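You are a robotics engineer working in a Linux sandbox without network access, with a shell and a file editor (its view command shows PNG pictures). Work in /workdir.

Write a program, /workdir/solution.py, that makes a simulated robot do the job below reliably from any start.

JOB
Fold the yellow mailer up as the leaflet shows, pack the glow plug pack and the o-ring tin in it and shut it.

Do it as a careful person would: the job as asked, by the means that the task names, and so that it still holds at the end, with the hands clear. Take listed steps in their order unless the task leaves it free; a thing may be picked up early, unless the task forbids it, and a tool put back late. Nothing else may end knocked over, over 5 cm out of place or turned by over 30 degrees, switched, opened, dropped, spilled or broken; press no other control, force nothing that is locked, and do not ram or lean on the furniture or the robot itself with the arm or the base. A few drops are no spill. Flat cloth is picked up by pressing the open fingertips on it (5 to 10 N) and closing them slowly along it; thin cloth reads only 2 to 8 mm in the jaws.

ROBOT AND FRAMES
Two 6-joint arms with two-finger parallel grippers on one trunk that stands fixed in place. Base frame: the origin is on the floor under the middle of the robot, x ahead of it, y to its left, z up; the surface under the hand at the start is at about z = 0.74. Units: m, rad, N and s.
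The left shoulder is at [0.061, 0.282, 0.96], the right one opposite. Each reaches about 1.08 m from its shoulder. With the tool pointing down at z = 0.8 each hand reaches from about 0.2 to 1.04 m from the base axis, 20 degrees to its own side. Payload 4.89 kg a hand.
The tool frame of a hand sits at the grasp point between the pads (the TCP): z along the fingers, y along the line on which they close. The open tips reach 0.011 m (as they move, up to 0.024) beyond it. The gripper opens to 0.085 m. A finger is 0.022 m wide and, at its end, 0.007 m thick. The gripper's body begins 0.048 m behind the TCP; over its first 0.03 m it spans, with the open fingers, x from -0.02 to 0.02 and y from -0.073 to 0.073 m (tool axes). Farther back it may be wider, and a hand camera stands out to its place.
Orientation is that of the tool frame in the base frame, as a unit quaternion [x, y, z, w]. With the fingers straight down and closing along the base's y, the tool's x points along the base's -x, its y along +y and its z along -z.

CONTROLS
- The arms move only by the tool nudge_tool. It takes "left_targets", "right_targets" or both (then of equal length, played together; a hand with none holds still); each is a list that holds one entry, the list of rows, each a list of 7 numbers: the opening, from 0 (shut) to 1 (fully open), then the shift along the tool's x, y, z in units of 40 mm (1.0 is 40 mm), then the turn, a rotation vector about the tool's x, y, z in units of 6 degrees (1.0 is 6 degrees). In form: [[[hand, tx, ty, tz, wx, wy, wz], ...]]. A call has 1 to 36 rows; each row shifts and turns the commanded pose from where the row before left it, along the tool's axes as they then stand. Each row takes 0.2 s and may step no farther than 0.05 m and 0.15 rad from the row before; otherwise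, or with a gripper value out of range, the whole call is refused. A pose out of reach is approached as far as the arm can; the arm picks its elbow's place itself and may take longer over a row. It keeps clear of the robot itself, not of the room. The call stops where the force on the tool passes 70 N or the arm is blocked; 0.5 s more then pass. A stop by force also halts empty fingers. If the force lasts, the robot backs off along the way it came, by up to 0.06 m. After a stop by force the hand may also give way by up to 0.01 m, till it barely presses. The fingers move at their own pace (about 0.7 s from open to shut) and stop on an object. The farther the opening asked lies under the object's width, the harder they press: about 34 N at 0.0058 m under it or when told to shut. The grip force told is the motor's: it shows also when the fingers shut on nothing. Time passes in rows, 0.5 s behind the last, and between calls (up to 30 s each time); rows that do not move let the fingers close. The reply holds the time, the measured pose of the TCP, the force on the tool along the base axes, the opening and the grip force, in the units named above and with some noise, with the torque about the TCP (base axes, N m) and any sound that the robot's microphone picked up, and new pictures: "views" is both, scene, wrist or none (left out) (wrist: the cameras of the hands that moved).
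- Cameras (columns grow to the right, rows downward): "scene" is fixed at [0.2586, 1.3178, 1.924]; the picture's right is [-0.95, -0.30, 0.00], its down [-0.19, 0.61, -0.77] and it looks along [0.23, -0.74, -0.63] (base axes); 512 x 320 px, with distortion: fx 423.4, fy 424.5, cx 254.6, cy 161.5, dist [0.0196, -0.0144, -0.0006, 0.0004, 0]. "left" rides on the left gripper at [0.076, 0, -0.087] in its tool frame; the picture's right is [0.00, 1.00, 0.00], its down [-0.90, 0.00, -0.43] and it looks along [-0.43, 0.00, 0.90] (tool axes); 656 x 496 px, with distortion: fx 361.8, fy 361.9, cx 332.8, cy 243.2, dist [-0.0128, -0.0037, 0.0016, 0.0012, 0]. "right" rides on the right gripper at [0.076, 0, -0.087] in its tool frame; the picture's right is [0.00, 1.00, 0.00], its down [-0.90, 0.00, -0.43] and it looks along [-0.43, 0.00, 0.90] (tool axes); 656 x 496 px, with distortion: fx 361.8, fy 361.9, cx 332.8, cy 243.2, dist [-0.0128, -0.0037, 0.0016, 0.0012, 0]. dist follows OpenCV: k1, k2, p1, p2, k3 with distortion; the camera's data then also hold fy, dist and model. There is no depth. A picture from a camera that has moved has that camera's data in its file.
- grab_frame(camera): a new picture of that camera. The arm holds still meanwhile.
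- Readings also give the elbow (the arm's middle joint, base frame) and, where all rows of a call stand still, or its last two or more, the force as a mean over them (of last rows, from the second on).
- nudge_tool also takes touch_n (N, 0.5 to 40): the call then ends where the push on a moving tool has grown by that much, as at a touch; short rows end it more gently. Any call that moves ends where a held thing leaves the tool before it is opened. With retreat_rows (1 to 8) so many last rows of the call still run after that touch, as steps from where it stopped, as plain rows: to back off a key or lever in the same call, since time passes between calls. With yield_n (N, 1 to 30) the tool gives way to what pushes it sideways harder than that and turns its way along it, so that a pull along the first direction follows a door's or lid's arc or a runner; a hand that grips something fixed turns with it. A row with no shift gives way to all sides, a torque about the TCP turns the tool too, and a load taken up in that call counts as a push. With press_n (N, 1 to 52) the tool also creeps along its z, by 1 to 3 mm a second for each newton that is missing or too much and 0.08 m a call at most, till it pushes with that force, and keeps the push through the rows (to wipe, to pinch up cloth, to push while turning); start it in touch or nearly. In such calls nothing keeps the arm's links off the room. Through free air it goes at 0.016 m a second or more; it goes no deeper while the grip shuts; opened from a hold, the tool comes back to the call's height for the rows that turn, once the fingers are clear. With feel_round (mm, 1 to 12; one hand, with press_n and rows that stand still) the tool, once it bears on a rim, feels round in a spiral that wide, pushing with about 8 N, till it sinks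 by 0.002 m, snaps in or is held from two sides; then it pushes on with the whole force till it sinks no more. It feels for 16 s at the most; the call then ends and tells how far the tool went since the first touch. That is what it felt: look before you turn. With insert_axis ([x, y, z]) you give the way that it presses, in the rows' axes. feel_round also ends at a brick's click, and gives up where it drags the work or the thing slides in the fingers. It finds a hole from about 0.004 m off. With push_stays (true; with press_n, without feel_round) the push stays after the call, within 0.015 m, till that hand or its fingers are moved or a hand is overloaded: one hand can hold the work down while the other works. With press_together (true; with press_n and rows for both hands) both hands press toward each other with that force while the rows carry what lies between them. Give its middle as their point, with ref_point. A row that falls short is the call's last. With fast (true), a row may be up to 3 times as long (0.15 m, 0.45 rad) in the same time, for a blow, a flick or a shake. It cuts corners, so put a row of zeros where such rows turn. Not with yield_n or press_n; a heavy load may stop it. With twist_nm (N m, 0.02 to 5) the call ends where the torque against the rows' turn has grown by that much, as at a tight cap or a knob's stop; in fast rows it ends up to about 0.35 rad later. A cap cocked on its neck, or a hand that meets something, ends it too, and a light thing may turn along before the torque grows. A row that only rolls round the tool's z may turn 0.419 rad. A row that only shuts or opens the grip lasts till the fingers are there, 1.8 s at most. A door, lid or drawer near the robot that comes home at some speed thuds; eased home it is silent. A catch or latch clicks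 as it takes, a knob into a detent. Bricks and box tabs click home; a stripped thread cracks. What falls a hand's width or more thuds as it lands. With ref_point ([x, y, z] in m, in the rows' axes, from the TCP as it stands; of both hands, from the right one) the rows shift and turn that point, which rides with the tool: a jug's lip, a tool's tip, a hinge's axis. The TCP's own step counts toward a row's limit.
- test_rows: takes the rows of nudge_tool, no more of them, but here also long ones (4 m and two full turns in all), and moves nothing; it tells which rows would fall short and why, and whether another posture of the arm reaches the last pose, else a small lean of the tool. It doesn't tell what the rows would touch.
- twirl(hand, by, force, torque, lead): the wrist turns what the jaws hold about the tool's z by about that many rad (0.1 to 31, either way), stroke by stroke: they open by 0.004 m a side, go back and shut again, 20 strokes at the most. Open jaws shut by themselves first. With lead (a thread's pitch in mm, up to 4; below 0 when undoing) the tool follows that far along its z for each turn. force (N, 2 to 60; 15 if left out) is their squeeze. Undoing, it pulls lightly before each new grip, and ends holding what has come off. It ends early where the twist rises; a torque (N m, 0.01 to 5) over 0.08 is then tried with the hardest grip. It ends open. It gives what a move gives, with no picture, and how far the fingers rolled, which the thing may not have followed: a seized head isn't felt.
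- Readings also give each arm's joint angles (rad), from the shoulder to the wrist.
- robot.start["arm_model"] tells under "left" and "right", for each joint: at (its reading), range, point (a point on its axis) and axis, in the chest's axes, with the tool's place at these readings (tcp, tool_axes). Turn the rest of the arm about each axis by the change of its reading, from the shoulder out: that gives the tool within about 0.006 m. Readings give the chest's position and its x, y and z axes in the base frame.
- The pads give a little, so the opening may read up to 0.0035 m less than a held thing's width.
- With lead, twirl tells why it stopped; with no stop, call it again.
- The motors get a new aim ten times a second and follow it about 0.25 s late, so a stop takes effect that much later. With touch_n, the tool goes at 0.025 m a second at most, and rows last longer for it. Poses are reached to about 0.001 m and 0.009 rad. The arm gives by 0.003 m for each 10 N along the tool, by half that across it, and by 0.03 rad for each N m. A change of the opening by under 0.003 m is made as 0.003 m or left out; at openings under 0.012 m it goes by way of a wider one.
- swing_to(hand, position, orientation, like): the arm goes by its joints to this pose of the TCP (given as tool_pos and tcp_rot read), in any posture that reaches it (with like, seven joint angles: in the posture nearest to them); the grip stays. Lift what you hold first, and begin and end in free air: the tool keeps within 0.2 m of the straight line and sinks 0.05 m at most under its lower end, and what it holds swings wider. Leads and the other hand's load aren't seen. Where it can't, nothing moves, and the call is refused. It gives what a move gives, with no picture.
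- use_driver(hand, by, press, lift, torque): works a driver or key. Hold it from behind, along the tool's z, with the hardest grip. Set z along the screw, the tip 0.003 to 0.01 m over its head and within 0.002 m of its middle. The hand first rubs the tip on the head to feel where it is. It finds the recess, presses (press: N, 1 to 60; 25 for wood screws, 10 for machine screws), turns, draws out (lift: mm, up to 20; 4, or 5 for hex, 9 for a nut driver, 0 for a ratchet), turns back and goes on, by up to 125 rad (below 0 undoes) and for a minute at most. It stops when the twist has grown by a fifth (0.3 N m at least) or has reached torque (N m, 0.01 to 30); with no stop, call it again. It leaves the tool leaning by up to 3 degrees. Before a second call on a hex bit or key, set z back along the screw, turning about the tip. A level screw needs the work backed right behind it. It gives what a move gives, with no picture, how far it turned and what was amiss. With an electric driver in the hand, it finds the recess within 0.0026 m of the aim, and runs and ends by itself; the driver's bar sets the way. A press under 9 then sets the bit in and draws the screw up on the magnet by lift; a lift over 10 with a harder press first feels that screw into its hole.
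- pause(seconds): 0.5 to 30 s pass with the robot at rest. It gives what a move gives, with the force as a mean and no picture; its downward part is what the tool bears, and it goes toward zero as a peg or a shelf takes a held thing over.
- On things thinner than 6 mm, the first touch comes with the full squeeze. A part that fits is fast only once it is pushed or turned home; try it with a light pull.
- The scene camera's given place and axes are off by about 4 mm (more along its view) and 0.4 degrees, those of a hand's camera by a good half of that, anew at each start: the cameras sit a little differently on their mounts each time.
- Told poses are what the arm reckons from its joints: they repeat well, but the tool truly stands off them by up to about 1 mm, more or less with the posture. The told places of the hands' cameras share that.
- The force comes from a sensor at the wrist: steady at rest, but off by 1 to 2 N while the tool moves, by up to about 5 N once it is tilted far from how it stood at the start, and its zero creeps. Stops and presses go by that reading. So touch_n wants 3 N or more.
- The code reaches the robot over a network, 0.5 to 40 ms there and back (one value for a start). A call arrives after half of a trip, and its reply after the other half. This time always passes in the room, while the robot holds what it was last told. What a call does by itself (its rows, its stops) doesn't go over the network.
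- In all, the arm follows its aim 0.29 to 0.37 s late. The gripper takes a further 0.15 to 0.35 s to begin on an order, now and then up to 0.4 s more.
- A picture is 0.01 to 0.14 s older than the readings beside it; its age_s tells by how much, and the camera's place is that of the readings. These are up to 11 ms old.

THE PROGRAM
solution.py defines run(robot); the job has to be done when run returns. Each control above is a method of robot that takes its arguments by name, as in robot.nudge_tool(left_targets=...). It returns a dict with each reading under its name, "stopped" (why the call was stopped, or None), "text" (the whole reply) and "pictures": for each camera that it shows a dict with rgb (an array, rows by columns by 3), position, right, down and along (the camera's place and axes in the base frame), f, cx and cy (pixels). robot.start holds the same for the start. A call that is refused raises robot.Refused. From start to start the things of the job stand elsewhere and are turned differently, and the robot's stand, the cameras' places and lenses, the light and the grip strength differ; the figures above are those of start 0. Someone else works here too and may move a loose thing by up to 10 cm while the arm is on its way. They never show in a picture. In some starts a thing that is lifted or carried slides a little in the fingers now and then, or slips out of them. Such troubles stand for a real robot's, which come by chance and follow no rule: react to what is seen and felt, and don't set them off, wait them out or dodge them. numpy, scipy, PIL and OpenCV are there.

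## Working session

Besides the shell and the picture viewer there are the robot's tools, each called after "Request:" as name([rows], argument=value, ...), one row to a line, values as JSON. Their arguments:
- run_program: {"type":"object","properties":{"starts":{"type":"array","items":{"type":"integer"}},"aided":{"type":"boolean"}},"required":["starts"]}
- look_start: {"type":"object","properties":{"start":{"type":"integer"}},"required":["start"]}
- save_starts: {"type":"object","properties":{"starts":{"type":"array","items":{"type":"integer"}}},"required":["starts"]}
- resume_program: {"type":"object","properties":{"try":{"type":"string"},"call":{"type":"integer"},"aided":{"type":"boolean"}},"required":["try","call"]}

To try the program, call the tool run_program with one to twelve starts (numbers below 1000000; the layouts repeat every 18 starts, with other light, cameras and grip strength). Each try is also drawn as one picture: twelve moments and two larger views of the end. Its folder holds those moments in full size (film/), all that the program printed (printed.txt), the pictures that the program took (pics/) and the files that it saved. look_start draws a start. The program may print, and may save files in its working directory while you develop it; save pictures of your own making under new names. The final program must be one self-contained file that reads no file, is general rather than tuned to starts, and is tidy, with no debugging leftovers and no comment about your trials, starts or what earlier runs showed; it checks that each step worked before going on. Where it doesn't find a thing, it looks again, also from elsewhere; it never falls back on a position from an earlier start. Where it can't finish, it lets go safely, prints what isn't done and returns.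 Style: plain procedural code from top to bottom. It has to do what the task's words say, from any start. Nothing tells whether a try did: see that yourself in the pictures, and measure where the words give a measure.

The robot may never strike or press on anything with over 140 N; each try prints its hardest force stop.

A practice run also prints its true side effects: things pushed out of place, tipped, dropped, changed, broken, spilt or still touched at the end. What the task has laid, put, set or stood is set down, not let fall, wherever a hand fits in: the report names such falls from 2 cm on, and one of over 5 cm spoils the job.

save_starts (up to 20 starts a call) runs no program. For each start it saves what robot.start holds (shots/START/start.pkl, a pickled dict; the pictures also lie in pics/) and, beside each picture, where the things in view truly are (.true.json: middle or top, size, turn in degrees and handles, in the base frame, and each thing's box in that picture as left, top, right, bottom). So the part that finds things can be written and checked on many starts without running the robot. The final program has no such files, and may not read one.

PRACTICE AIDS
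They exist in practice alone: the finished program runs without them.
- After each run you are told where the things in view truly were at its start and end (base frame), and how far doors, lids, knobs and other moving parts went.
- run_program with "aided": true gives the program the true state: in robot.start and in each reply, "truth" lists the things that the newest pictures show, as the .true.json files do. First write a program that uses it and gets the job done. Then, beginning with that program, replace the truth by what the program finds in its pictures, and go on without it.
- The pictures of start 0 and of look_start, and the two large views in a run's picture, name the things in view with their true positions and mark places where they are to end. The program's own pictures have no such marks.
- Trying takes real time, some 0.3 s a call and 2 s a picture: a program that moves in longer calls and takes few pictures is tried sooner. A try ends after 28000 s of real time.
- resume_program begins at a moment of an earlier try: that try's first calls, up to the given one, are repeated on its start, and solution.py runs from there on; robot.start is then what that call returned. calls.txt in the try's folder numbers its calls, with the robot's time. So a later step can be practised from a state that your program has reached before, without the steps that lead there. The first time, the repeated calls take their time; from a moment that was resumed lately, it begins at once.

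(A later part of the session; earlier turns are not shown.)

View /workdir/tmp/m.png

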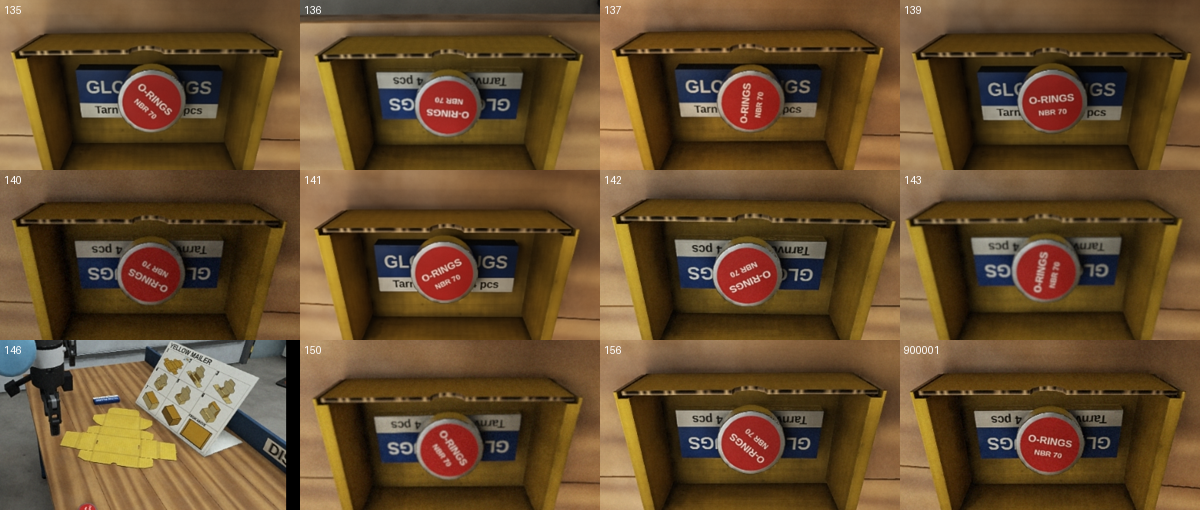

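```bash
cd /workdir && ls && ls runs/069_start146 runs/069_start146/pics && cat runs/069_start146/printed.txt && wc -l core.py see.py ops.py main.py dev.py solution.py && cat mk.sh
```

```text
__pycache__
cmp1.py
core.py
dev.py
final_v1.py
final_v2.py
final_v3.py
final_v4.py
lg.sh
lib0.py
lib1.py
main.py
mk.sh
mont.py
old
ops.py
ops_old.py
pat.py
pics
rs.py
runs
see.py
shots
sm.py
solution.py
start0
t1.py
tmp
tools.py
tr.py
tr2.py
runs/069_start146:
calls.txt
film
film.png
pics
printed.txt
solution.py

runs/069_start146/pics:
000_left.json
000_left.png
000_right.json
000_right.png
000_scene.json
000_scene.png
002_left.json
002_left.png
003_right.json
003_right.png
005_left.json
005_left.png
006_right.json
006_right.png
009_left.json
009_left.png
010_right.json
010_right.png
012_left.json
012_left.png
013_right.json
013_right.png
Stopped: the edge of the table was not found. Not done: folding the mailer up, packing the glow plug pack, packing the o-ring tin, shutting the mailer.
   264 core.py
   352 see.py
   664 ops.py
    78 main.py
    66 dev.py
  1322 solution.py
  2746 total
cd /workdir
if [ "$1" = final ]; then
  cat core.py see.py ops.py main.py | grep -v '#dev$' | sed 's/except Slip as slip:/except Slip:/' > solution.py
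else
  cat core.py see.py dev.py ops.py main.py $1 > solution.py
fi
python -m py_compile solution.py
```

```bash
cd /workdir && cat see.py
```

```text
# ---------------------------------------------------------------- pictures

# What the shut fingers hide in a hand's picture, in focal lengths from its middle.
FINGERS = [(-0.11, 0.04), (0.11, 0.04), (0.19, 0.25), (0.34, 0.25), (1.0, 0.62), (1.0, 1.0),
           (-1.0, 1.0), (-1.0, 0.68), (-0.34, 0.25), (-0.19, 0.25)]

# Maps of the table have cells of this size; GRID holds each cell's x and y in the base frame.
CELL = 2.5
GRID = np.stack(np.meshgrid(np.arange(250, 1250, CELL), np.arange(-750, 750, CELL), indexing='ij'), -1)


def prepare(h, picture):
    """A picture as layers of colour classes, with its camera."""
    rgb = cv2.GaussianBlur(picture['rgb'].astype(np.float32), (0, 0), 0.7)
    log = np.log(rgb + 2)
    red_green, green_blue = log[..., 0] - log[..., 1], log[..., 1] - log[..., 2]
    yellow = np.minimum(green_blue - 1.3 * np.maximum(red_green, 0), 1.0) * np.clip(rgb[..., 1] / 20, 0, 1)
    card = yellow > 0.55
    clear = np.ones(card.shape, np.uint8)
    cv2.fillPoly(clear, [(np.array(FINGERS) * picture['f'] + [picture['cx'], picture['cy']]).astype(np.int32)], 0)
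    return dict(
        pic=picture, rgb=rgb,  #dev
        hand=h, yellow=yellow, card=card, clear=clear, shade=log[..., 1],
        warmth=np.minimum(red_green + green_blue, 1) * (green_blue > 0.5 * red_green - 0.08),
        wood=~card & (red_green + green_blue > 0.45) & (red_green > 0.08) & (green_blue > np.maximum(0.2, 0.5 * red_green)),
        red=(red_green > 0.45) & (green_blue < 0.4 * red_green) & (rgb[..., 0] > 45),
        blue=(red_green + green_blue < -0.35) & (rgb[..., 2] > 45),
        grey=(np.abs(red_green + green_blue - 0.05) < 0.35) & (rgb[..., 1] > 70),
        at=1000 * np.array(picture['position']),
        axes=np.array([picture['right'], picture['down'], picture['along']], float).T,
        lens=(picture['f'], picture.get('fy', picture['f']), picture['cx'], picture['cy'], *picture.get('dist', [0] * 5)))


def take(*hands):
    return [prepare(h, call('grab_frame', camera=h)['pictures'][h]) for h in hands]


def camera(shot, est):
    """Place and axes of a picture's camera, corrected for how it sits on its mount."""
    mount = np.array([est[shot['hand'], i] for i in range(6)])
    return shot['at'] + shot['axes'] @ mount[:3], shot['axes'] @ turn(mount[3:])


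def project(shot, est, points):
    at, axes = camera(shot, est)
    local = (points - at) @ axes
    depth = np.maximum(local[..., 2], 1)
    x, y = np.clip(local[..., 0] / depth, -2, 2), np.clip(local[..., 1] / depth, -2, 2)
    fx, fy, cx, cy, k1, k2, p1, p2, k3 = shot['lens']
    r2 = x * x + y * y
    bend = 1 + r2 * (k1 + r2 * (k2 + r2 * k3))
    return np.stack([fx * (x * bend + 2 * p1 * x * y + p2 * (r2 + 2 * x * x)) + cx,
                     fy * (y * bend + p1 * (r2 + 2 * y * y) + 2 * p2 * x * y) + cy], -1)


def sample(layer, pixels):
    pixels = pixels.astype(np.float32)
    return cv2.remap(layer.astype(np.float32), pixels[..., 0], pixels[..., 1], cv2.INTER_LINEAR)


def from_above(shot, height, *layers):
    """Layers of a picture as maps of a level plane at this height over the table."""
    pixels = project(shot, S['est'], np.dstack([GRID, np.full(GRID.shape[:2], S['est']['z'] + height)]))
    return [sample(shot[layer], pixels) for layer in layers]


def to_cells(points):
    """Column and row in a map for points (x, y)."""
    return np.round((np.asarray(points)[..., 1::-1] - GRID[0, 0, ::-1]) / CELL).astype(np.int32)


def disc(radius):
    size = 2 * int(radius / CELL) + 1
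    return cv2.getStructuringElement(cv2.MORPH_ELLIPSE, (size, size))


def distance_to(mask):
    return CELL * np.minimum(cv2.distanceTransform((mask == 0).astype(np.uint8), cv2.DIST_L2, 5), 1000)


def table_maps(shots):
    """The shares of the pictures that show card and bare wood in each cell, and where anything was seen."""
    card, wood, seen = np.zeros((3, *GRID.shape[:2]), np.float32)
    for shot in shots:
        is_card, is_wood, clear = from_above(shot, 0, 'card', 'wood', 'clear')
        card, wood, seen = card + is_card * clear, wood + is_wood * clear, seen + clear
    return card / np.maximum(seen, 0.5), wood / np.maximum(seen, 0.5), seen > 0.9


def find_edge(shots):
    """The table's front edge: its x at y = 0 and its direction toward the right. None where it is not seen."""
    card, wood, seen = table_maps(shots)
    top = cv2.morphologyEx((card + wood > 0.5).astype(np.uint8), cv2.MORPH_OPEN, disc(12))
    count, labels, stats, _ = cv2.connectedComponentsWithStats(top)
    if count < 2:
        return None
    first = np.argmax(labels == 1 + np.argmax(stats[1:, cv2.CC_STAT_AREA]), 0)
    column = np.arange(len(first))
    good = (first > 4) & seen[first - 4, column] & (wood[np.minimum(first + 3, len(wood) - 1), column] > 0.5)
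    x, y = GRID[first[good], column[good]].T
    if len(x) < 80:
        return None
    slope, offset = siegelslopes(x - CELL / 2, y)
    return (offset, atand(-1, -slope)) if np.sum(np.abs(x - offset - slope * y) < 5) > 60 else None


def find_upturned_tin(shots, top):
    """A tin that has turned over in or beside the box, as a bare grey disc that is wider than the pack. Else None."""
    local = (GRID - [S['est']['x'], S['est']['y']]) @ turn([0, 0, S['est']['yaw']])[:2, :2]
    near = np.all(np.abs(local) < [300, 90], 2) & (GRID[..., 0] > S['edge'] + 10)
    for shot in shots:
        radius = distance_to(from_above(shot, top, 'grey')[0] * near < 0.5)
        if 22.6 < radius.max() < 35:
            return np.array([*GRID.reshape(-1, 2)[radius.argmax()], 0])
    return None


def find_item(name, shots, top=17):
    """Middle (x, y) and direction of an item whose top is that high over the table. None where it is not seen."""
    colour, length, breadth = ITEMS[name]
    least, found = 22, None
    for shot in shots:
        tint, warmth = from_above(shot, top, colour, 'warmth')
        away = distance_to(cv2.morphologyEx((tint > 0.5).astype(np.uint8), cv2.MORPH_OPEN, np.ones((2, 2))))
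        around = cv2.blur((warmth > 0.45).astype(np.float32), (int(130 / CELL),) * 2)
        # Print and glare hide parts of the colour, so the item is what lies near it and is less warm than wood and card.
        for margin, limit in itertools.product((6, 20, 0.75 * length), (0.45, 0.33, 0.2)):
            body = ((away < margin) & (warmth < limit)).astype(np.uint8)
            body = cv2.morphologyEx(cv2.morphologyEx(body, cv2.MORPH_CLOSE, disc(3)), cv2.MORPH_OPEN, disc(8))
            for contour in cv2.findContours(body, cv2.RETR_EXTERNAL, cv2.CHAIN_APPROX_NONE)[0]:
                corners = cv2.boxPoints(cv2.minAreaRect(contour))[:, ::-1] * CELL + GRID[0, 0]
                short, long = sorted((corners[1] - corners[0], corners[2] - corners[1]), key=np.linalg.norm)
                misfit = abs(np.linalg.norm(long) + 1 - length) + abs(np.linalg.norm(short) + 1 - breadth)
                column, row = to_cells(corners.mean(0))
                if misfit < least and away[row, column] < length / 3 and around[row, column] > 0.3:
                    least, found = misfit, np.array([*corners.mean(0), atand(long[1], long[0])])
    if found is None and name == S['lost'] == 'o-ring tin':
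        return find_upturned_tin(shots, top)
    return found


def find_colour(name, shots):
    """Roughly where an item is near the mailer (X, Y, Z), however it lies: where two or more pictures show its colour. Else None."""
    cells = GRID[(np.linalg.norm(GRID - S['origin'][:2], axis=2) < 250) & (GRID[..., 0] > S['edge'])]
    points = np.array([np.c_[cells, np.full(len(cells), TABLE + height)] for height in range(-8, 100, 5)])
    views = sum(sample(shot[ITEMS[name][0]], project(shot, S['est'], points)) > 0.5 for shot in shots)
    pairs = views * (views - 1) / 2
    return S['axes'].T @ (np.tensordot(pairs, points) / pairs.sum() - S['origin']) if pairs.sum() > 300 else None


# ---------------------------------------------------------------- the model of the mailer

def make_panels():
    """For each panel: its parent, a point on its crease, the crease's direction, and its outline in the flat blank."""
    def whole(half):
        return half + [(-x, y) for x, y in half[::-1]]

    panels = {
        'base': (None, (0, 0), (1, 0), whole([(83.3, -51.4), (83.3, 51.4)])),
        'front': ('base', (0, -51.4), (-1, 0), whole([(0.1, -100), (7.4, -103), (10.5, -110.5), (80, -110.5), (80, -51.4)])),
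        'back': ('base', (0, 51.4), (1, 0), whole([(80, 51.4), (80, 110.8)])),
        'lid': ('back', (0, 110.8), (1, 0), whole([(72, 110.8), (72, 210)])),
        'flap': ('lid', (0, 210), (1, 0), whole([(67.5, 210), (67.5, 245), (65, 254), (58.5, 260.5), (49.5, 263)]))}
    ear = [(80, 54.5), (127.5, 54.5), (127.5, 92.5), (103, 107), (80, 108.5)]
    wing = [(72, 113.5), (80, 114), (92, 119.5), (103.5, 131), (121, 155), (121, 187), (72, 204)]
    for side in (-1, 1):
        for name, parent, crease, outline in (
                ('front ear', 'front', 80, [(x, -y) for x, y in ear]),
                ('back ear', 'back', 80, ear),
                ('wing', 'lid', 72, wing),
                ('wall', 'base', 83.3, [(83.3, -52.8), (142.3, -52.8), (142.3, 52.8), (83.3, 52.8)]),
                ('top', ('wall', side), 142.3, [(142.3, -48.5), (149.2, -48.5), (149.2, 48.5), (142.3, 48.5)]),
                ('inner', ('top', side), 149.2, [(149.2, -48.5), (206.5, -45.5), (206.5, 45.5), (149.2, 48.5)])):
            panels[name, side] = (parent, (side * crease, 0), (0, -side), [(side * x, y) for x, y in outline])
    return panels


def make_rim():
    """Points every few mm along all outlines, the way out of the panel at each, and that panel's number."""
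    points, outward, owner = [], [], []
    for number, panel in enumerate(PANELS.values()):
        outline = np.array(panel[3], np.float32)
        sense = np.sign(cv2.contourArea(outline, True))
        for a, b in zip(outline, np.roll(outline, -1, 0)):
            length = np.linalg.norm(b - a)
            for along in np.arange(4, length - 3, 5):
                points.append([*(a + (b - a) * along / length), 0])
                outward.append([sense * (b[1] - a[1]) / length, sense * (a[0] - b[0]) / length, 0])
                owner.append(number)
    return np.array(points, float), np.array(outward, float), np.array(owner)


PANELS = make_panels()
RIM, OUTWARD, OWNER = make_rim()
MOUNTS = {(h, i): 2 if i < 3 else 0.25 for h in HANDS for i in range(6)}


def first_estimate():
    """An estimate holds the mailer's pose, each crease's angle, the cameras' mounts and how far blur widens an outline."""
    return {**dict.fromkeys([*PANELS, *MOUNTS, 'x', 'y', 'yaw', 'blur'], 0.0), 'z': TABLE}


def placed(est):
    """The turn and shift that take each panel from the flat blank to its place in the base frame."""
    places = {}
    for name, (parent, point, direction, _) in PANELS.items():
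        if parent is None:
            places[name] = turn([0, 0, est['yaw']]), np.array([est['x'], est['y'], est['z'] + 1.4])
        else:
            axes, offset = places[parent]
            fold, point = turn(np.array([*direction, 0]) * est[name]), np.array([*point, 0])
            places[name] = axes @ fold, offset + axes @ (point - fold @ point)
    return places


def rim_in_base(places, points, owner):
    axes, offset = [np.array(part)[owner] for part in zip(*places.values())]
    return np.einsum('nij,nj->ni', axes, points) + offset


def outline_matches(shot, est, span):
    """Rim points on the model's silhouette, each with the place within span pixels where the yellow ends in the picture."""
    places = placed(est)
    faces = np.array([1.4 * np.sign((shot['at'] - offset) @ axes[:, 2]) for axes, offset in places.values()])
    mask = np.zeros(shot['card'].shape, np.uint8)
    for panel, face, (axes, offset) in zip(PANELS.values(), faces, places.values()):
        corners = project(shot, est, np.array([(x, y, face) for x, y in panel[3]]) @ axes.T + offset)
        cv2.fillPoly(mask, [np.round(16 * corners).astype(np.int32)], 1, shift=4)
    mask = cv2.morphologyEx(mask, cv2.MORPH_CLOSE, np.ones((3, 3)))

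    points = RIM + faces[OWNER, None] * UP
    pixel, outer, along = [project(shot, est, rim_in_base(places, points + step, OWNER))
                           for step in (0, OUTWARD, np.cross(UP, OUTWARD))]
    normal = (along - pixel)[:, ::-1] * [1, -1]
    normal *= (np.sign(np.sum(normal * (outer - pixel), 1)) / np.maximum(np.linalg.norm(normal, axis=1), 1e-9))[:, None]

    def across(layer, steps):
        return sample(layer, pixel[:, None] + normal[:, None] * np.array(steps, float)[:, None])

    on_rim = (across(mask, (2.5, 4, 6)).max(1) < 0.1) & (across(mask, (-2, -4)).min(1) > 0.9)
    on_rim &= across(shot['clear'], (-span - 2, 0, span + 2)).min(1) > 0.9
    steps = np.arange(-span - 2, span + 2.1, 0.5)
    yellow = across(shot['yellow'], steps)
    fall, steps = (yellow[:, :-6] - yellow[:, 6:]) * (yellow[:, :-6] > 0.5), steps[3:-3]
    peak = np.argmax(fall * (1 - 0.3 * np.abs(steps) / span), 1)
    height = fall[np.arange(len(peak)), peak]
    weight = np.clip(fall - 0.5 * height[:, None], 0, None) * (np.abs(steps - steps[peak, None]) < 2.1)
    goal = pixel + normal * ((weight * steps).sum(1) / np.maximum(weight.sum(1), 1e-6))[:, None]
    chosen = on_rim & (height > 0.2)
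    return points[chosen], OWNER[chosen], normal[chosen], goal[chosen], on_rim.sum()


def fit(shots, est, spread, spans=(14, 8, 4, 3)):
    """Fit the values named in spread to the outlines, each held to its old value by that much.

    Gives the new estimate and the share of the outline that agrees with it.
    """
    names, sigma = list(spread), np.array(list(spread.values()), float)
    old = np.array([est[name] for name in names], float)

    def with_values(values):
        return {**est, **dict(zip(names, values))}

    def errors(values, matches):
        trial = with_values(values)
        places = placed(trial)
        return trial['blur'] + np.concatenate([np.sum((project(shot, trial, rim_in_base(places, points, owner)) - goal) * normal, 1)
                                               for shot, (points, owner, normal, goal, _) in zip(shots, matches)])

    values = old
    for span in spans:
        matches = [outline_matches(shot, with_values(values), span) for shot in shots]
        error = errors(values, matches)
        slopes = np.array([errors(values + 0.05 * unit, matches) - error for unit in np.eye(len(names))]).T / 0.05
        change = np.zeros(len(names))
        for _ in range(6):
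            weighted = slopes.T * 0.25 / (1 + ((error + slopes @ change) / (span / 5)) ** 2)
            change = np.linalg.solve(weighted @ slopes + np.diag(sigma ** -2), (old - values) / sigma ** 2 - weighted @ error)
        values = values + change
    return with_values(values), np.sum(np.abs(error + slopes @ change) < 1.6) / max(sum(match[4] for match in matches), 60)


def mismatch(shot, est):
    """How badly the model explains a picture: yellow where it has none or the reverse, and uneven shade within a panel."""
    card, clear, shade = shot['card'][::2, ::2], shot['clear'][::2, ::2] > 0, shot['shade'][::2, ::2]
    at, view = camera(shot, est)
    fx, fy, cx, cy = shot['lens'][:4]
    labels, nearness = np.zeros(card.shape, np.uint8), np.zeros(card.shape)
    for label, (name, (axes, offset)) in enumerate(placed(est).items(), 1):
        mask = np.zeros_like(labels)
        corners = project(shot, est, np.array(PANELS[name][3]) @ axes[:, :2].T + offset)
        cv2.fillPoly(mask, [np.round(8 * corners).astype(np.int32)], 1, shift=4)
        v, u = np.nonzero(mask)
        plane = axes[:, 2] @ view / ((offset - at) @ axes[:, 2] + 1e-6)
        near = plane[0] * (2 * u - cx) / fx + plane[1] * (2 * v - cy) / fy + plane[2]
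        shown = near > nearness[v, u]
        labels[v[shown], u[shown]], nearness[v[shown], u[shown]] = label, near[shown]
    inside = (labels > 0) & card & clear
    owner, shade = labels[inside], shade[inside]
    means = np.bincount(owner, shade, 1) / np.maximum(np.bincount(owner, minlength=1), 1)
    return np.sum(((labels > 0) != card) & clear) + 0.8 * np.minimum(((shade - means[owner]) / 0.45) ** 2, 1).sum()


def scan(shots, est, name, values):
    """The estimate with one value changed to what explains the pictures best; in doubt, it changes little."""
    step = values[1] - values[0]
    for _ in range(2):
        best = min(values, key=lambda value: abs(value - est[name]) + sum(mismatch(shot, {**est, name: value}) for shot in shots))
        values = best + step * np.array([0, -0.25, 0.25, -0.5, 0.5])
    return {**est, name: best}


def find_blank(shots):
    """The estimate for the flat blank, wherever it lies. None where it is not seen."""
    card, _, seen = table_maps(shots)
    evidence = cv2.resize((2 * card - 1) * seen, None, fx=0.5, fy=0.5, interpolation=cv2.INTER_AREA).astype(np.float32)
    half = int(280 / (2 * CELL))
    evidence = cv2.copyMakeBorder(evidence, half, half, half, half, cv2.BORDER_CONSTANT)
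    best, rough = 0.45, None
    for yaw in range(-180, 180, 4):
        shape = np.zeros((2 * half + 1, 2 * half + 1), np.uint8)
        for panel in PANELS.values():
            cells = (np.array(panel[3]) @ turn([0, 0, yaw])[:2, :2].T)[:, ::-1] / (2 * CELL) + half
            cv2.fillPoly(shape, [np.round(cells).astype(np.int32)], 1)
        pattern = (2.0 * shape - cv2.dilate(shape, disc(8))).astype(np.float32)
        _, score, _, (column, row) = cv2.minMaxLoc(cv2.matchTemplate(evidence, pattern / np.abs(pattern).sum(), cv2.TM_CCORR))
        if score > best:
            x, y = GRID[2 * row, 2 * column] + CELL / 2
            best, rough = score, dict(x=x, y=y, yaw=yaw)
    if rough is None:
        return None
    est, agree = fit(shots, {**S['est'], **rough}, dict(x=30, y=30, yaw=10))
    return est if agree > 0.3 else None


def measure(shots, est, parts):
    """Fit the mailer, starting from an estimate that is about right but for the angles of these parts."""
    spread = dict(x=20, y=20, yaw=8, lid=3, flap=3, front=4, back=5)
    spread.update({name: 4 for name in PANELS if name[0] in ('wing', 'front ear', 'back ear')})
    if max(est['wall', -1], est['wall', 1]) > 84:
        spread.update(front=0.7, back=0.7)
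    est, agree = fit(shots, est, spread)
    for _ in range(2):
        before = est
        for name in parts:
            est = scan(shots, est, name, np.arange(-6, 101 if name in ('lid', 'back') else 127, 6.0))
        est, agree = fit(shots, est, {name: sigma for name, sigma in spread.items() if name not in parts})
        if all(abs(est[name] - before[name]) < 8 for name in parts):
            break
    return est, agree
```

```bash
cd /workdir && cat core.py main.py dev.py
```

```text
"""Fold the yellow mailer, pack the glow plug pack and the o-ring tin in it, and shut it.

Lengths are in mm and angles in degrees. Moves are written in a work frame, mostly the mailer's: its origin lies on the
table under the middle of the box's floor, X runs to the right, Y toward the lid and Z up. Side -1 is left, +1 is right.
A waypoint is [X, Y, Z, roll, lean_x, lean_y, gap]: the point between the fingertips, the turn of the hand about the
vertical (at 0 the jaws close along X and the camera is toward -Y), the lean of its body toward X and Y, and the opening.
"""
import itertools
import re

import cv2
import numpy as np
from scipy.spatial.transform import Rotation
from scipy.stats import siegelslopes

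HANDS = ('left', 'right')
TABLE = 740.0
UP = np.array([0, 0, 1.0])
ITEMS = {'glow plug pack': ('blue', 118, 42), 'o-ring tin': ('red', 54, 54)}

# What the program knows as it goes: readings, commanded poses, the work frame and the estimate of the mailer.
S = {}


class Slip(Exception):
    """A move did not go as planned; the step can be tried again."""


class Failed(Exception):
    """The job cannot be finished."""


# ---------------------------------------------------------------- geometry

def sind(angle):
    return np.sin(np.radians(angle))


def cosd(angle):
    return np.cos(np.radians(angle))


def atand(y, x):
    return np.degrees(np.arctan2(y, x))


def wrap(angle):
    return (angle + 180) % 360 - 180


def turn(vector):
    return Rotation.from_rotvec(np.radians(np.array(vector, float))).as_matrix()


def hand(side):
    return 'right' if side > 0 else 'left'


def set_frame(x, y, yaw):
    S.update(origin=np.array([x, y, TABLE]), yaw=yaw, axes=turn([0, 0, yaw]))


def robot_frame():
    set_frame(0, 0, -90)


def mailer_frame():
    set_frame(S['est']['x'], S['est']['y'], S['est']['yaw'])


def in_frame(place):
    """A place (x, y, direction) of the base frame in the work frame."""
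    return np.array([*S['axes'][:2, :2].T @ (np.array(place[:2]) - S['origin'][:2]), place[2] - S['yaw']])


def finger_reach(gap):
    """How far the fingertips stand beyond the TCP."""
    return np.interp(gap, [0, 8, 17, 34, 51, 68, 85], [23.9, 24.6, 24.6, 23.3, 20.9, 16.9, 11.1])


def attitude(roll, lean_x, lean_y):
    return turn([-lean_y, lean_x, 0]) @ turn([0, 0, roll]) @ np.array([[0, -1, 0], [-1, 0, 0], [0, 0, -1.0]])


def to_pose(way):
    """A waypoint as the TCP's position and axes in the base frame, and the gap."""
    axes = S['axes'] @ attitude(*way[3:6])
    return S['origin'] + S['axes'] @ np.array(way[:3], float) - axes[:, 2] * finger_reach(way[6]), axes, way[6]


def to_way(position, axes, gap):
    local = S['axes'].T @ axes
    back = -local[:, 2]
    slant = np.hypot(*back[:2])
    lean = atand(slant, back[2]) * back[:2] / max(slant, 1e-9)
    lens = turn([lean[1], -lean[0], 0]) @ local[:, 0]
    tip = S['axes'].T @ (position + axes[:, 2] * finger_reach(gap) - S['origin'])
    return np.array([*tip, atand(lens[0], -lens[1]), *lean, gap])


def moved(way, step):
    return np.array(way, float) + [*step, 0, 0, 0, 0]


def mirror(side, way):
    """A waypoint that is written for the right side, on this side."""
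    return np.array(way, float) * [side, 1, 1, side, side, 1, 1]


def touching(point, normal, roll, lean_x, lean_y, gap=0):
    """The waypoint at which the part of the fingertips that leads along the normal lies at the point."""
    corners = np.array([[a * x, b * (gap / 2 + y), z] for x, y, z in ((11, 6.2, 0), (7, 12.5, -5.5))
                        for a in (1, -1) for b in (1, -1)]) @ attitude(roll, lean_x, lean_y).T
    lead = corners @ normal
    return np.array([*(point - corners[lead > lead.max() - 0.05].mean(0)), roll, lean_x, lean_y, gap])


# ---------------------------------------------------------------- moving

def call(control, **arguments):
    try:
        reply = getattr(S['robot'], control)(**arguments)
    except S['robot'].Refused as refusal:
        raise Slip(f'a move was refused ({refusal})') from refusal
    note(reply)  #dev
    S['clicks'] += 'click' in str(reply.get('heard'))
    if control != 'grab_frame':
        S['reply'] = reply
    return reply


def measured(h):
    return 1000 * np.array(S['reply'][h + '_tool_pos'], float), Rotation.from_quat(S['reply'][h + '_tcp_rot']).as_matrix()


def force(h):
    return S['axes'].T @ np.array(S['reply'][h + '_contact_force'], float)


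def width(h):
    return 1000 * S['reply'][h + '_width']


def aim(h):
    """The waypoint that a hand was last told to go to."""
    return to_way(*S['told'][h], S['gap'][h])


def where(h):
    return to_way(*measured(h), S['gap'][h])


def settle(*hands):
    """In free air: take the commanded pose from the readings."""
    for h in hands:
        S['told'][h] = measured(h)


def play(poses, **options):
    """Run through a list of poses for each hand that moves. Raises Slip where something stops the move."""
    done, total = 0, len(next(iter(poses.values())))
    while done < total:
        part = {h: line[done:done + 36] for h, line in poses.items()}
        rows = {h + '_targets': [[[b[2] / 85, *(a[1].T @ (b[0] - a[0]) / 40),
                                   *(Rotation.from_matrix(a[1].T @ b[1]).as_rotvec(degrees=True) / 6)]
                                  for a, b in zip([S['told'][h]] + line, line)]] for h, line in part.items()}
        why = call('nudge_tool', **rows, **options)['stopped']
        row = re.search(r'row (\d+)', why or '')
        count = int(np.clip(int(row[1]) if row else 36, 1, min(36, total - done)))
        for h, line in part.items():
            position, axes, S['gap'][h] = line[count - 1]
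            if why:
                position, read = measured(h)
                axes = axes if Rotation.from_matrix(axes.T @ read).magnitude() < 0.015 else read
            S['told'][h] = position, axes
            astray = np.linalg.norm(measured(h)[0] - position)
            if 'press_n' not in options and astray > 6 + 0.4 * np.linalg.norm(force(h)):
                say('astray', h, round(astray))  #dev
                settle(h)
                why = 'the arm fell short' if astray > 30 else why
        # Card that slides between the jaws is reported as a lost load; that matters only while an item is carried.
        if why and (S['carrying'] or 'left the tool' not in why):
            raise Slip(why)
        done += max(count - 1, 1) if why else count


def move(ways, step=35, **options):
    """Take one or both hands through their waypoints, by at most step mm a row."""
    here = {h: aim(h) for h in ways}
    poses = {h: [] for h in ways}
    for goals in zip(*ways.values()):
        goals = dict(zip(ways, np.array(goals, float)))
        rows = 1
        for h in ways:
            change = goals[h] - here[h]
            lean = np.hypot(change[4], change[5])
            rows = max(rows, int(np.ceil(max((np.linalg.norm(change[:3]) + 0.4 * lean) / step, (lean + abs(change[3])) / 7.5))))
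        for h in ways:
            poses[h] += [to_pose(here[h] + (goals[h] - here[h]) * i / rows) for i in range(1, rows + 1)]
        here = goals
    play(poses, **options)


def go(h, *ways, **options):
    move({h: ways}, **options)


def both(way):
    move({hand(side): [mirror(side, way)] for side in (-1, 1)})


def shift(h, by, **options):
    go(h, moved(aim(h), by), **options)


def stand(h, gap, rows=3, **options):
    """Keep the TCP still while the fingers go to this gap."""
    S['gap'][h] = gap
    call('nudge_tool', **{h + '_targets': [[[gap / 85, 0, 0, 0, 0, 0, 0]] * rows]}, **options)


def press_on(h, point, roll, lean_x, lean_y, newton, approach):
    """Hold the work down at a point with the shut fingertips, until this hand is moved again."""
    way = touching(point + 4 * UP, -UP, roll, lean_x, lean_y)
    go(h, moved(way, (0, 0, approach)))
    go(h, way, touch_n=15)
    stand(h, 0, 8, press_n=newton, push_stays=True, insert_axis=list(S['told'][h][1].T @ -UP))
    if where(h)[2] < way[2] - 12:
        raise Slip('there was nothing to hold down')


def lift_off(h):
    shift(h, (0, 0, 30), step=15)
    settle(h)


def pinch(h, above, around, shut, thickness):
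    """Come down around a wall of card and shut the jaws on it."""
    go(h, above)
    go(h, around, touch_n=10)
    go(h, shut, shut, step=1)
    stand(h, 0)
    if abs(width(h) - thickness) > 1.5 + 0.15 * thickness:
        raise Slip(f'the jaws missed the card ({width(h):.1f} mm)')


def let_go(h, gap, back=90):
    """Take the load off a hand, open it and draw it back along its axis."""
    shift(h, (0, 0, where(h)[2] - aim(h)[2]))
    stand(h, gap, 4)
    shift(h, -back * S['axes'].T @ S['told'][h][1][:, 2])
    settle(h)


def withdraw():
    """Free both hands from whatever they are doing and raise them."""
    S['carrying'] = False
    for h in HANDS:
        try:
            if where(h)[2] < 225:
                let_go(h, min(max(width(h) + 12, 30), 85))
                shift(h, (0, 0, max(260 - aim(h)[2], 0)))
        except Slip:
            settle(h)


# ---------------------------------------------------------------- the job

# The least angles at which a part counts as folded.
WALL_RAISED, EAR_FOLDED, WALL_LOCKED, WING_FOLDED, FLAP_BENT, FLAP_TUCKED, LID_SHUT = 66, 64, 84, 76, 36, 82, 86.5


def fold(what, action, least, remedy=None):
    """Do a step until each part in least is seen folded that far. The remedy comes after each failure."""
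    for _ in range(4):
        try:
            action()
        except Slip as slip:
            say('slip', slip)  #dev
            withdraw()
        look(*least)
        if all(S['est'][name] >= angle for name, angle in least.items()):
            return
        if remedy:
            remedy()
    raise Failed(f'{what} did not stay folded')


def fold_both_ears(side):
    ears = ('back ear', side), ('front ear', side)
    S['est'].update(dict.fromkeys(ears, 0.0))
    fold('an ear', lambda: fold_ears(side), dict.fromkeys(ears, EAR_FOLDED))


def free_side_wall(side):
    """Measure a side wall that has not locked. If it has not even risen, fold its ears farther out of its way."""
    look(('wall', side), ('top', side), ('inner', side))
    if S['est']['wall', side] < 15:
        fold_both_ears(side)


def find_table():
    (S['edge'], S['square']), shots = search('edge of the table', find_edge, least=2)
    S['est'] = find_blank(shots) or search('mailer', find_blank)[0]
    keep('edge', shots)  #dev
    calibrate()
    S['edge'], S['square'] = find_edge(shots) or (S['edge'], S['square'])
    say('edge', round(S['edge'], 1), round(S['square'], 1))  #dev


def run(robot):
    S.update(robot=robot, reply=robot.start, est=first_estimate(), items={}, clicks=0, carrying=False, lost=None)
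    S.update(told={h: measured(h) for h in HANDS}, gap={h: float(np.clip(width(h), 0, 85)) for h in HANDS})
    left_to_do = ['folding the mailer up', 'packing the glow plug pack', 'packing the o-ring tin', 'shutting the mailer']
    try:
        find_table()
        clear_table()
        position_blank(6)
        calibrate()

        fold('the back wall', raise_back_wall, {'back': WALL_RAISED})
        fold('the front wall', raise_front_wall, {'front': WALL_RAISED})
        for side in (1, -1):
            fold_both_ears(side)
        for side in (-1, 1):
            fold('a side wall', lambda: fold_side_wall(side), {('wall', side): WALL_LOCKED}, lambda: free_side_wall(side))
        left_to_do.pop(0)

        # The tin goes on top of the pack, and both keep clear of where the lid's wings and flap will come.
        x, y, _ = pack('glow plug pack', (0, -10), 20, least=(-8, -20), most=(8, 2))
        left_to_do.pop(0)
        pack('o-ring tin', (x, max(y + 2, -10)), 37, least=(-36, -17), most=(36, 45))
        left_to_do.pop(0)

        for side in (-1, 1):
            fold('a wing of the lid', lambda: fold_wing(side), {('wing', side): WING_FOLDED})
        fold('the tuck flap', bend_flap, {'flap': FLAP_BENT})
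        fold('the lid', shut_lid, {'lid': LID_SHUT, 'flap': FLAP_TUCKED})
        print('The mailer is folded, packed and shut.')
    except (Failed, Slip) as trouble:
        withdraw()
        print(f'Stopped: {trouble}. Not done: {", ".join(left_to_do)}.')


# ---- development aids
np.set_printoptions(suppress=True, precision=1)
NAMES = {'front wall': 'front', 'back wall': 'back', 'lid': 'lid', 'tuck flap': 'flap'}
for sd, n in ((-1, 'left'), (1, 'right')):
    NAMES.update({f'{n} front ear': ('front ear', sd), f'{n} back ear': ('back ear', sd), f'{n} lid wing': ('wing', sd),
                  f'{n} outer wall': ('wall', sd), f'{n} wall top': ('top', sd), f'{n} inner wall': ('inner', sd)})


def note(st):
    S['calls'] = S.get('calls', 0) + 1
    if st.get('truth'):
        S['T'] = {t['name'].replace('yellow mailer ', ''): t for t in st['truth']}
        S['ALL'] = {**S.get('ALL', {}), **S['T']}
    if 'left_tool_pos' in st and 'origin' in S:
        import json, sys
        f, names = sys._getframe(1), []
        while f and f.f_code.co_name != 'run':
            if f.f_code.co_name not in ('call', 'play', 'move', 'go', '<lambda>', 'fold', '<listcomp>'): names.append(f'{f.f_code.co_name}:{f.f_lineno}')
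            f = f.f_back
        T = S.get('T', {}); m = T.get('yellow mailer')
        row = dict(n=S['calls'], at=names, t=st['clock'], ang={short(k): T[n]['now'] for n, k in NAMES.items() if n in T},
                   box=m and [1000 * m['centre'][0], 1000 * m['centre'][1], m['yaw'], m['tilt']],
                   items={n: [*T[n]['centre'], T[n]['yaw'], T[n]['tilt']] for n in ITEMS if n in T})
        for h in HANDS:
            w = to_way(1000 * np.array(st[h + '_tool_pos']), Rotation.from_quat(st[h + '_tcp_rot']).as_matrix(), S['gap'][h])
            row[h] = dict(w=list(w), F=list(S['axes'].T @ st[h + '_contact_force']), width=1000 * st[h + '_width'], q=list(st[h + '_joint angles']))
        with open('trace.jsonl', 'a') as f: print(json.dumps(row), file=f)
    if st.get('stopped') and 'as was asked' not in st['stopped'] and ('left the tool' not in st['stopped'] or S['carrying']): say('stopped:', st['stopped'][:90])
    if st.get('heard'): say('heard', st['heard'])


def say(*a):
    with open('log.txt', 'a') as f: print(f"[{S.get('calls', 0)}]", *a, file=f)


def short(k):
    return k if isinstance(k, str) else 'lr'[k[1] > 0] + ''.join(w[0] for w in k[0].split()) + k[0][1] * (k[0][0] == 'w')


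def show(tag, *hs):
    T = S.get('T', {})
    say(tag, *[f"{h[0]}:{np.round(where(h)[:3]).astype(int)} F{force(h)} w{width(h):.1f}" for h in hs],
        *[f"{short(k)}={T[n]['now']:.0f}" for n, k in NAMES.items() if n in T and 1.5 < abs(T[n]['now']) and abs(T[n]['now'] - 90) > 3])


def keep(tag, shots):
    import pickle
    S['kept'] = S.get('kept', 0) + 1
    small = [dict(hand=s['hand'], pic={**s['pic'], 'rgb': cv2.imencode('.png', s['pic']['rgb'])[1]}) for s in shots]
    pickle.dump(dict(tag=tag, shots=small, truth=S.get('ALL', {}), est=S['est'], call=S['calls']), open(f"k{S['kept']:02d}_{tag.replace(' ', '_')}.pkl", 'wb'))


def compare(tag, parts=()):
    A, e = S.get('ALL', {}), S['est']
    m = A.get('yellow mailer')
    true = {k: A[n]['now'] for n, k in NAMES.items() if n in A}
    say(f"{tag} {e['x']:.0f} {e['y']:.0f} {e['yaw']:.0f}", *[f"{short(k)}={e[k]:.0f}/{true.get(k, -1):.0f}" for k in parts],
        np.array([e['x'] - 1000 * m['centre'][0], e['y'] - 1000 * m['centre'][1], wrap(e['yaw'] - m['yaw']), e['z'] - 740]) if m else '')


def true_item(name):
    t = S.get('ALL', {}).get(name)
    if not t: return ''
    return f"true {S['axes'].T @ (1000 * np.array(t['centre']) - S['origin'])} yaw {wrap(t['yaw'] - S['yaw']):.0f} tilt {t['tilt']:.0f}"
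```

```bash
cd /workdir && sed -n 1,330p ops.py
```

```text
# ---------------------------------------------------------------- looking

# Places to look from: over the whole table (robot's frame), and at the mailer (about its middle). All for the right hand.
OVERVIEWS = ([230, 640, 420, 0, 0, 8, 0], [230, 640, 420, 0, 0, -12, 0], [420, 680, 380, 0, -8, 0, 0], [150, 560, 420, 0, 0, 12, 0])
CLOSE_VIEWS = ([190, -70, 250, 0, 38, -13, 0], [170, -60, 340, 0, 26, -8, 0], [230, -10, 300, 0, 35, 0, 0])
TURNED_VIEWS = ([130, 60, 280, 85, 5, 0, 0], [190, 40, 280, -85, 25, 0, 0])


def search(what, find, least=1):
    """Look over the table from one place after another until find makes something of the pictures."""
    robot_frame()
    shots = []
    for count, way in enumerate(OVERVIEWS, 1):
        both(way)
        shots += take(*HANDS)
        found = find(shots) if count >= least else None
        if found is not None:
            return found, shots
    keep('lost', shots)  #dev
    raise Failed(f'the {what} was not found')


def search_item(name):
    return search(name, lambda shots: find_item(name, shots))[0]


def calibrate():
    """Find how the cameras sit on the hands from the flat blank, seen from six sides."""
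    for needed in (0.75, 0.65, 0.45):
        set_frame(S['est']['x'], S['est']['y'], -90)
        shots = []
        for way in (*TURNED_VIEWS, CLOSE_VIEWS[0]):
            both(way)
            shots += take(*HANDS)
        est, agree = fit(shots, S['est'], dict(x=30, y=30, yaw=10, z=1, blur=0.5) | MOUNTS, spans=(14, 8, 5, 3, 3))
        keep('calibrate', shots)  #dev
        if agree > needed:
            S['est'] = est
            compare(f'calibrated {agree:.2f}')  #dev
            return
        say('calibration failed', agree)  #dev
        S['est'], _ = search('mailer', find_blank)
    raise Failed('the blank does not look as it should')


def look(*parts):
    """Measure where the mailer stands and how far these parts are folded. Puts the work frame on it and gives the pictures."""
    for way in CLOSE_VIEWS:
        set_frame(S['est']['x'], S['est']['y'], -90 + np.clip(wrap(S['est']['yaw'] + 90), -20, 20))
        both(way)
        shots = take(*HANDS)
        keep('look', shots)  #dev
        est, agree = measure(shots, S['est'], parts)
        if agree < 0.6:
            say('wide look', agree)  #dev
            rough = S['est']
            for scale in (3, 1, 0.5):
                for name, step in (('x', 6), ('y', 6), ('yaw', 2)):
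                    rough = scan(shots, rough, name, rough[name] + scale * step * np.arange(-7, 8))
            for names in (parts, [name for name in PANELS if name != 'base']):
                if agree < 0.6:
                    est, agree = max((est, agree), measure(shots, rough, names), key=lambda result: result[1])
        if agree > 0.5:
            S['est'] = est
            mailer_frame()
            compare(f'look {agree:.2f}', parts)  #dev
            return shots
    if S['est']['front'] > 20:
        raise Failed('the mailer does not look as it should')
    S['est'].update(dict.fromkeys(PANELS, 0.0))
    S['est'], shots = search('mailer', find_blank)
    mailer_frame()
    return shots


# ---------------------------------------------------------------- the items

def holds_item(h):
    return S['reply'][h + '_gripper_force'] > 1 and width(h) > S['gap'][h] + 0.7


def pick_up(name):
    """Take an item by its middle and lift it just off the table. Gives the side of the hand that holds it."""
    place = S['items'].pop(name, None)
    if place is None:
        place = search_item(name)
    robot_frame()
    side = -1 if place[1] > 0 else 1
    h, (_, length, breadth) = hand(side), ITEMS[name]

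    def over(z, gap=85):
        x, y, direction = in_frame(place)
        roll = 0 if length == breadth else aim(h)[3] + wrap(2 * (direction + 90 - aim(h)[3])) / 2
        return [x, y, z, roll if abs(roll) < 110 else wrap(roll + 180), 0, 0, gap]

    go(h, over(max(aim(h)[2], 280)))
    for z in (190, 60, 60, 60):
        go(h, over(z))
        shots = take(h)
        keep('item', shots)  #dev
        before, place = place, find_item(name, shots)
        if place is None:
            raise Slip(f'the {name} is no longer there')
        if z == 60 and np.linalg.norm(place[:2] - before[:2]) < 8:
            break
    go(h, over(35, breadth + 26))
    go(h, over(7, breadth + 26), touch_n=6)
    go(h, *[over(7, breadth + 5)] * 3, *[over(7, breadth - 3)] * 4)
    if S['reply'][h + '_gripper_force'] < 4:
        stand(h, breadth - 6, 4)
    say(name, place, f'grip {width(h):.1f}', S['reply'][h + '_gripper_force'])  #dev
    if not holds_item(h) or width(h) > breadth + 4:
        raise Slip(f'the jaws missed the {name}')
    S['carrying'] = True
    shift(h, (0, 0, 9), step=3)
    return side


def carry(h, *ways):
    go(h, *ways, step=25)
    if not holds_item(h):
        raise Slip('the item slipped out of the jaws')


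def lower_item(h, z):
    """Go down to that height, or until something bears the item or the hand."""
    try:
        shift(h, (0, 0, z - aim(h)[2]), step=6, touch_n=3)
    except Slip:
        pass


def release_item(h, margin):
    S['carrying'] = False
    stand(h, S['gap'][h] + margin, 4)


def set_aside(name, spot):
    h = hand(pick_up(name))
    carry(h, [*in_frame([*spot, 0])[:2], *aim(h)[2:]])
    lower_item(h, 6)
    release_item(h, 22)
    S['items'][name] = np.array([*spot, aim(h)[3]])
    shift(h, (0, 0, 290))


def turning_place(yaw):
    """Where the blank is turned: near the table's edge, but farther in while its lid hangs over."""
    return S['edge'] + 85 + 40 * max(sind(yaw), 0), 0, yaw


def clear_table():
    """Set the items aside that lie where the blank and the hands will go."""
    for _ in range(8):
        S['est'], shots = search('mailer', find_blank, least=2)
        keep('table', shots)  #dev
        compare('table')  #dev
        _, wood, _ = table_maps(shots)
        busy = (np.abs(GRID[..., 1]) < 300).astype(np.uint8)
        start = np.array([S['est']['x'], S['est']['y']])
        for x, y in np.linspace(start, turning_place(S['est']['yaw'])[:2], 8):
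            for panel, (axes, offset) in zip(PANELS.values(), placed({**S['est'], 'x': x, 'y': y}).values()):
                cv2.fillPoly(busy, [to_cells(np.array(panel[3]) @ axes[:2, :2].T + offset[:2])], 1)
        room = distance_to(busy)
        all_clear = True
        for name, (_, length, _) in ITEMS.items():
            place = find_item(name, shots)
            S['items'][name] = place = search_item(name) if place is None else place
            radius = length / 2 + 4
            column, row = to_cells(place)
            if room[row, column] > radius:
                continue
            all_clear = False
            bare = cv2.medianBlur((wood > 0.3).astype(np.uint8), 7)
            cv2.circle(bare, (int(column), int(row)), int((radius + 15) / CELL), 1, -1)
            good = (room > radius + 18) & (distance_to(bare == 0) > radius + 12) & (GRID[..., 1] * place[1] > 0)
            good &= (GRID[..., 0] > S['edge'] + radius + 30) & (GRID[..., 0] < S['edge'] + 330) & (np.linalg.norm(GRID, axis=2) < 980)
            if not good.any():
                raise Failed(f'there is no room to set the {name} aside')
            try:
                set_aside(name, GRID[good][np.argmin(np.linalg.norm(GRID[good] - place[:2], axis=1))])
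            except Slip as slip:
                say('slip', slip)  #dev
                withdraw()
                break
        if all_clear:
            return
    raise Failed('the items could not be set aside')


def lay_in(name, spot, top):
    """Carry an item into the box and let it go over that spot, where its top will be that high."""
    side = pick_up(name)
    mailer_frame()
    h = hand(side)
    x, _, z, roll, _, _, gap = aim(h)
    # The hand leans forward to clear the upright lid; the pack's length runs across the box.
    roll, lean = (0, -4) if name == 'o-ring tin' else (90 if roll > 0 else -90, -7)
    low, high = [side * 200, -15, z, roll, 0, 0, gap], [side * 200, -15, 88, roll, 0, lean, gap]
    above = [[spot[0], -15, 88, roll, 0, lean, gap], [*spot, 85, roll, 0, lean, gap]]
    carry(h, [side * max(abs(x), 220), -15, *aim(h)[2:]], low)
    carry(h, high, *above)
    lower_item(h, top - 11)
    show('down', h)  #dev
    if where(h)[2] > top + 8:
        carry(h, *above[::-1], high, moved(low, (0, 0, 15)))
        lower_item(h, 6)
        raise Slip(f'the {name} did not go into the box')
    release_item(h, 10)
    go(h, [*spot, 100, roll, 0, lean, gap + 10], [spot[0], -50, 130, roll, 0, lean, gap + 10],
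       [side * 150, -70, 230, roll / 2, side * 15, lean, 0])


def item_at_box(name, top, lies_well):
    """The middle of an item's upper face (X, Y, Z), if it lies in the box, on it or too near it for the open hand. Else None."""
    shots = look()
    for side, roll in ((-1, 0), (1, 90)):
        h = hand(side)
        go(h, [0, -30, 240, roll, 0, -5, 85], [-roll / 2, -10 - roll / 4, 150, roll, 0, -8, 85])
        shots += take(h)
        keep('inside', shots)  #dev
        go(h, [0, -40, 240, roll, 0, -5, 0], mirror(side, CLOSE_VIEWS[0]))
        flat = find_item(name, shots[2:], top)
        say(name, 'inside', None if flat is None else in_frame(flat), true_item(name))  #dev
        if flat is not None:
            flat = np.array([*in_frame(flat)[:2], top])
            if lies_well(flat):
                return flat
    rough = find_colour(name, shots)
    say(name, 'colour', rough)  #dev
    place = flat if rough is None or flat is not None and np.linalg.norm(flat - rough) < 18 else rough
    return place if place is not None and np.all(np.abs(place[:2]) < [180, 150]) else None


def hold_box(side):
    press_on(hand(side), (side * 83, -34, 62), 0, side * 57, 0, 18, approach=30)


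def slide_item(h, place, goal, lean):
    """Move an item that lies flat under a light press of the fingertips."""
    go(h, [place[0], place[1] - 25, 230, 0, lean, -8, 0], [*place[:2], 90, 0, lean, -8, 0])
    lower_item(h, place[2])
    shift(h, (0, 0, 2))
    go(h, *[aim(h)] * 4, moved(aim(h), (*(goal - place[:2]), 0)), step=3, press_n=5)


def push_off_wall(h, start, goal, y):
    """Pass over a side wall from start to goal (X), which pushes a leaning item's end off it, and press the item flat."""
    go(h, [start, y - 25, 230, 0, 0, -8, 0], [start, y, 68, 0, 0, -8, 0])
    go(h, [goal, y, 68, 0, 0, -8, 0], step=5, touch_n=10)
    go(h, *[aim(h)] * 22, press_n=5)


def adjust_item(place, spot, top):
    """Bring an item that lies in the box to its spot, and one that lies beside it out to where it can be picked up."""
    side, inside = 1 if place[0] > 0 else -1, np.all(np.abs(place[:2]) < [76, 52])
    h = hand(side)
    if inside:
        hold_box(-side)
    if place[2] > top + 10:
        push_off_wall(h, *side * np.array([135, 40] if inside else [30, 135]), place[1])
    elif inside:
        slide_item(h, place, spot, 0)
    else:
        slide_item(h, place, (side * 225, place[1]), side * 25)
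    show('slid', h)  #dev
    settle(h)
    lift_off(h)
    shift(h, (0, -30, 170))
    if inside:
        lift_off(hand(-side))


def pack(name, spot, top, least, most):
    """Lay an item on a spot in the box, and see that it lies flat with its middle between least and most (X, Y). Gives that middle."""
    def lies_well(place):
        return place is not None and np.all(place > (*least, 0)) and np.all(place < (*most, top + 10))

    place = None
    for _ in range(10):
        try:
            if place is None:
                lay_in(name, spot, top)
            else:
                adjust_item(place, spot, top)
        except Slip as slip:
            say('slip', slip)  #dev
            S['lost'] = name
            withdraw()
        place = item_at_box(name, top, lies_well)
        if lies_well(place):
            return place
    raise Failed(f'the {name} does not lie flat in the box')


# ---------------------------------------------------------------- bringing the blank to the table's edge

def drag(*poses):
    """Slide and turn the blank through these poses (x, y, yaw) under two hands that press on it."""
    robot_frame()
    path = np.array([[S['est'][key] for key in ('x', 'y', 'yaw')], *poses], float)
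    middle = (path[0, 2] + path[-1, 2]) / 2

    def ways(*poses, z=7):
        return {hand(side): [[-y + side * 92 * cosd(yaw - middle), x + side * 92 * sind(yaw - middle), z, yaw - middle, 0, 0, 0]
                             for x, y, yaw in poses] for side in (-1, 1)}

    move(ways(path[0], z=250))
    move(ways(path[0], z=30))
    move(ways(path[0]), touch_n=10)
    move(ways(*[path[0]] * 5), press_n=10)
    steps = [pose for a, b in zip(path, path[1:])
             for pose in np.linspace(a, b, int(max(np.linalg.norm(b[:2] - a[:2]) / 12, abs(b[2] - a[2]) / 4)) + 3)[1:]]
    move(ways(*steps), press_n=10)
    move({h: [moved(aim(h), (0, 0, 30)), moved(aim(h), (0, 0, 240))] for h in HANDS})
    settle(*HANDS)


def position_blank(slack):
    """Bring the blank square to the table's front edge, so that its front wall hangs over."""
    x = S['edge'] + 58
    for _ in range(14):
        est = S['est']
        off = wrap(S['square'] - est['yaw'])
        if abs(off) < slack / 2 and abs(est['x'] - x) < slack and abs(est['y']) < 4 * slack:
            mailer_frame()
            return
        try:
```

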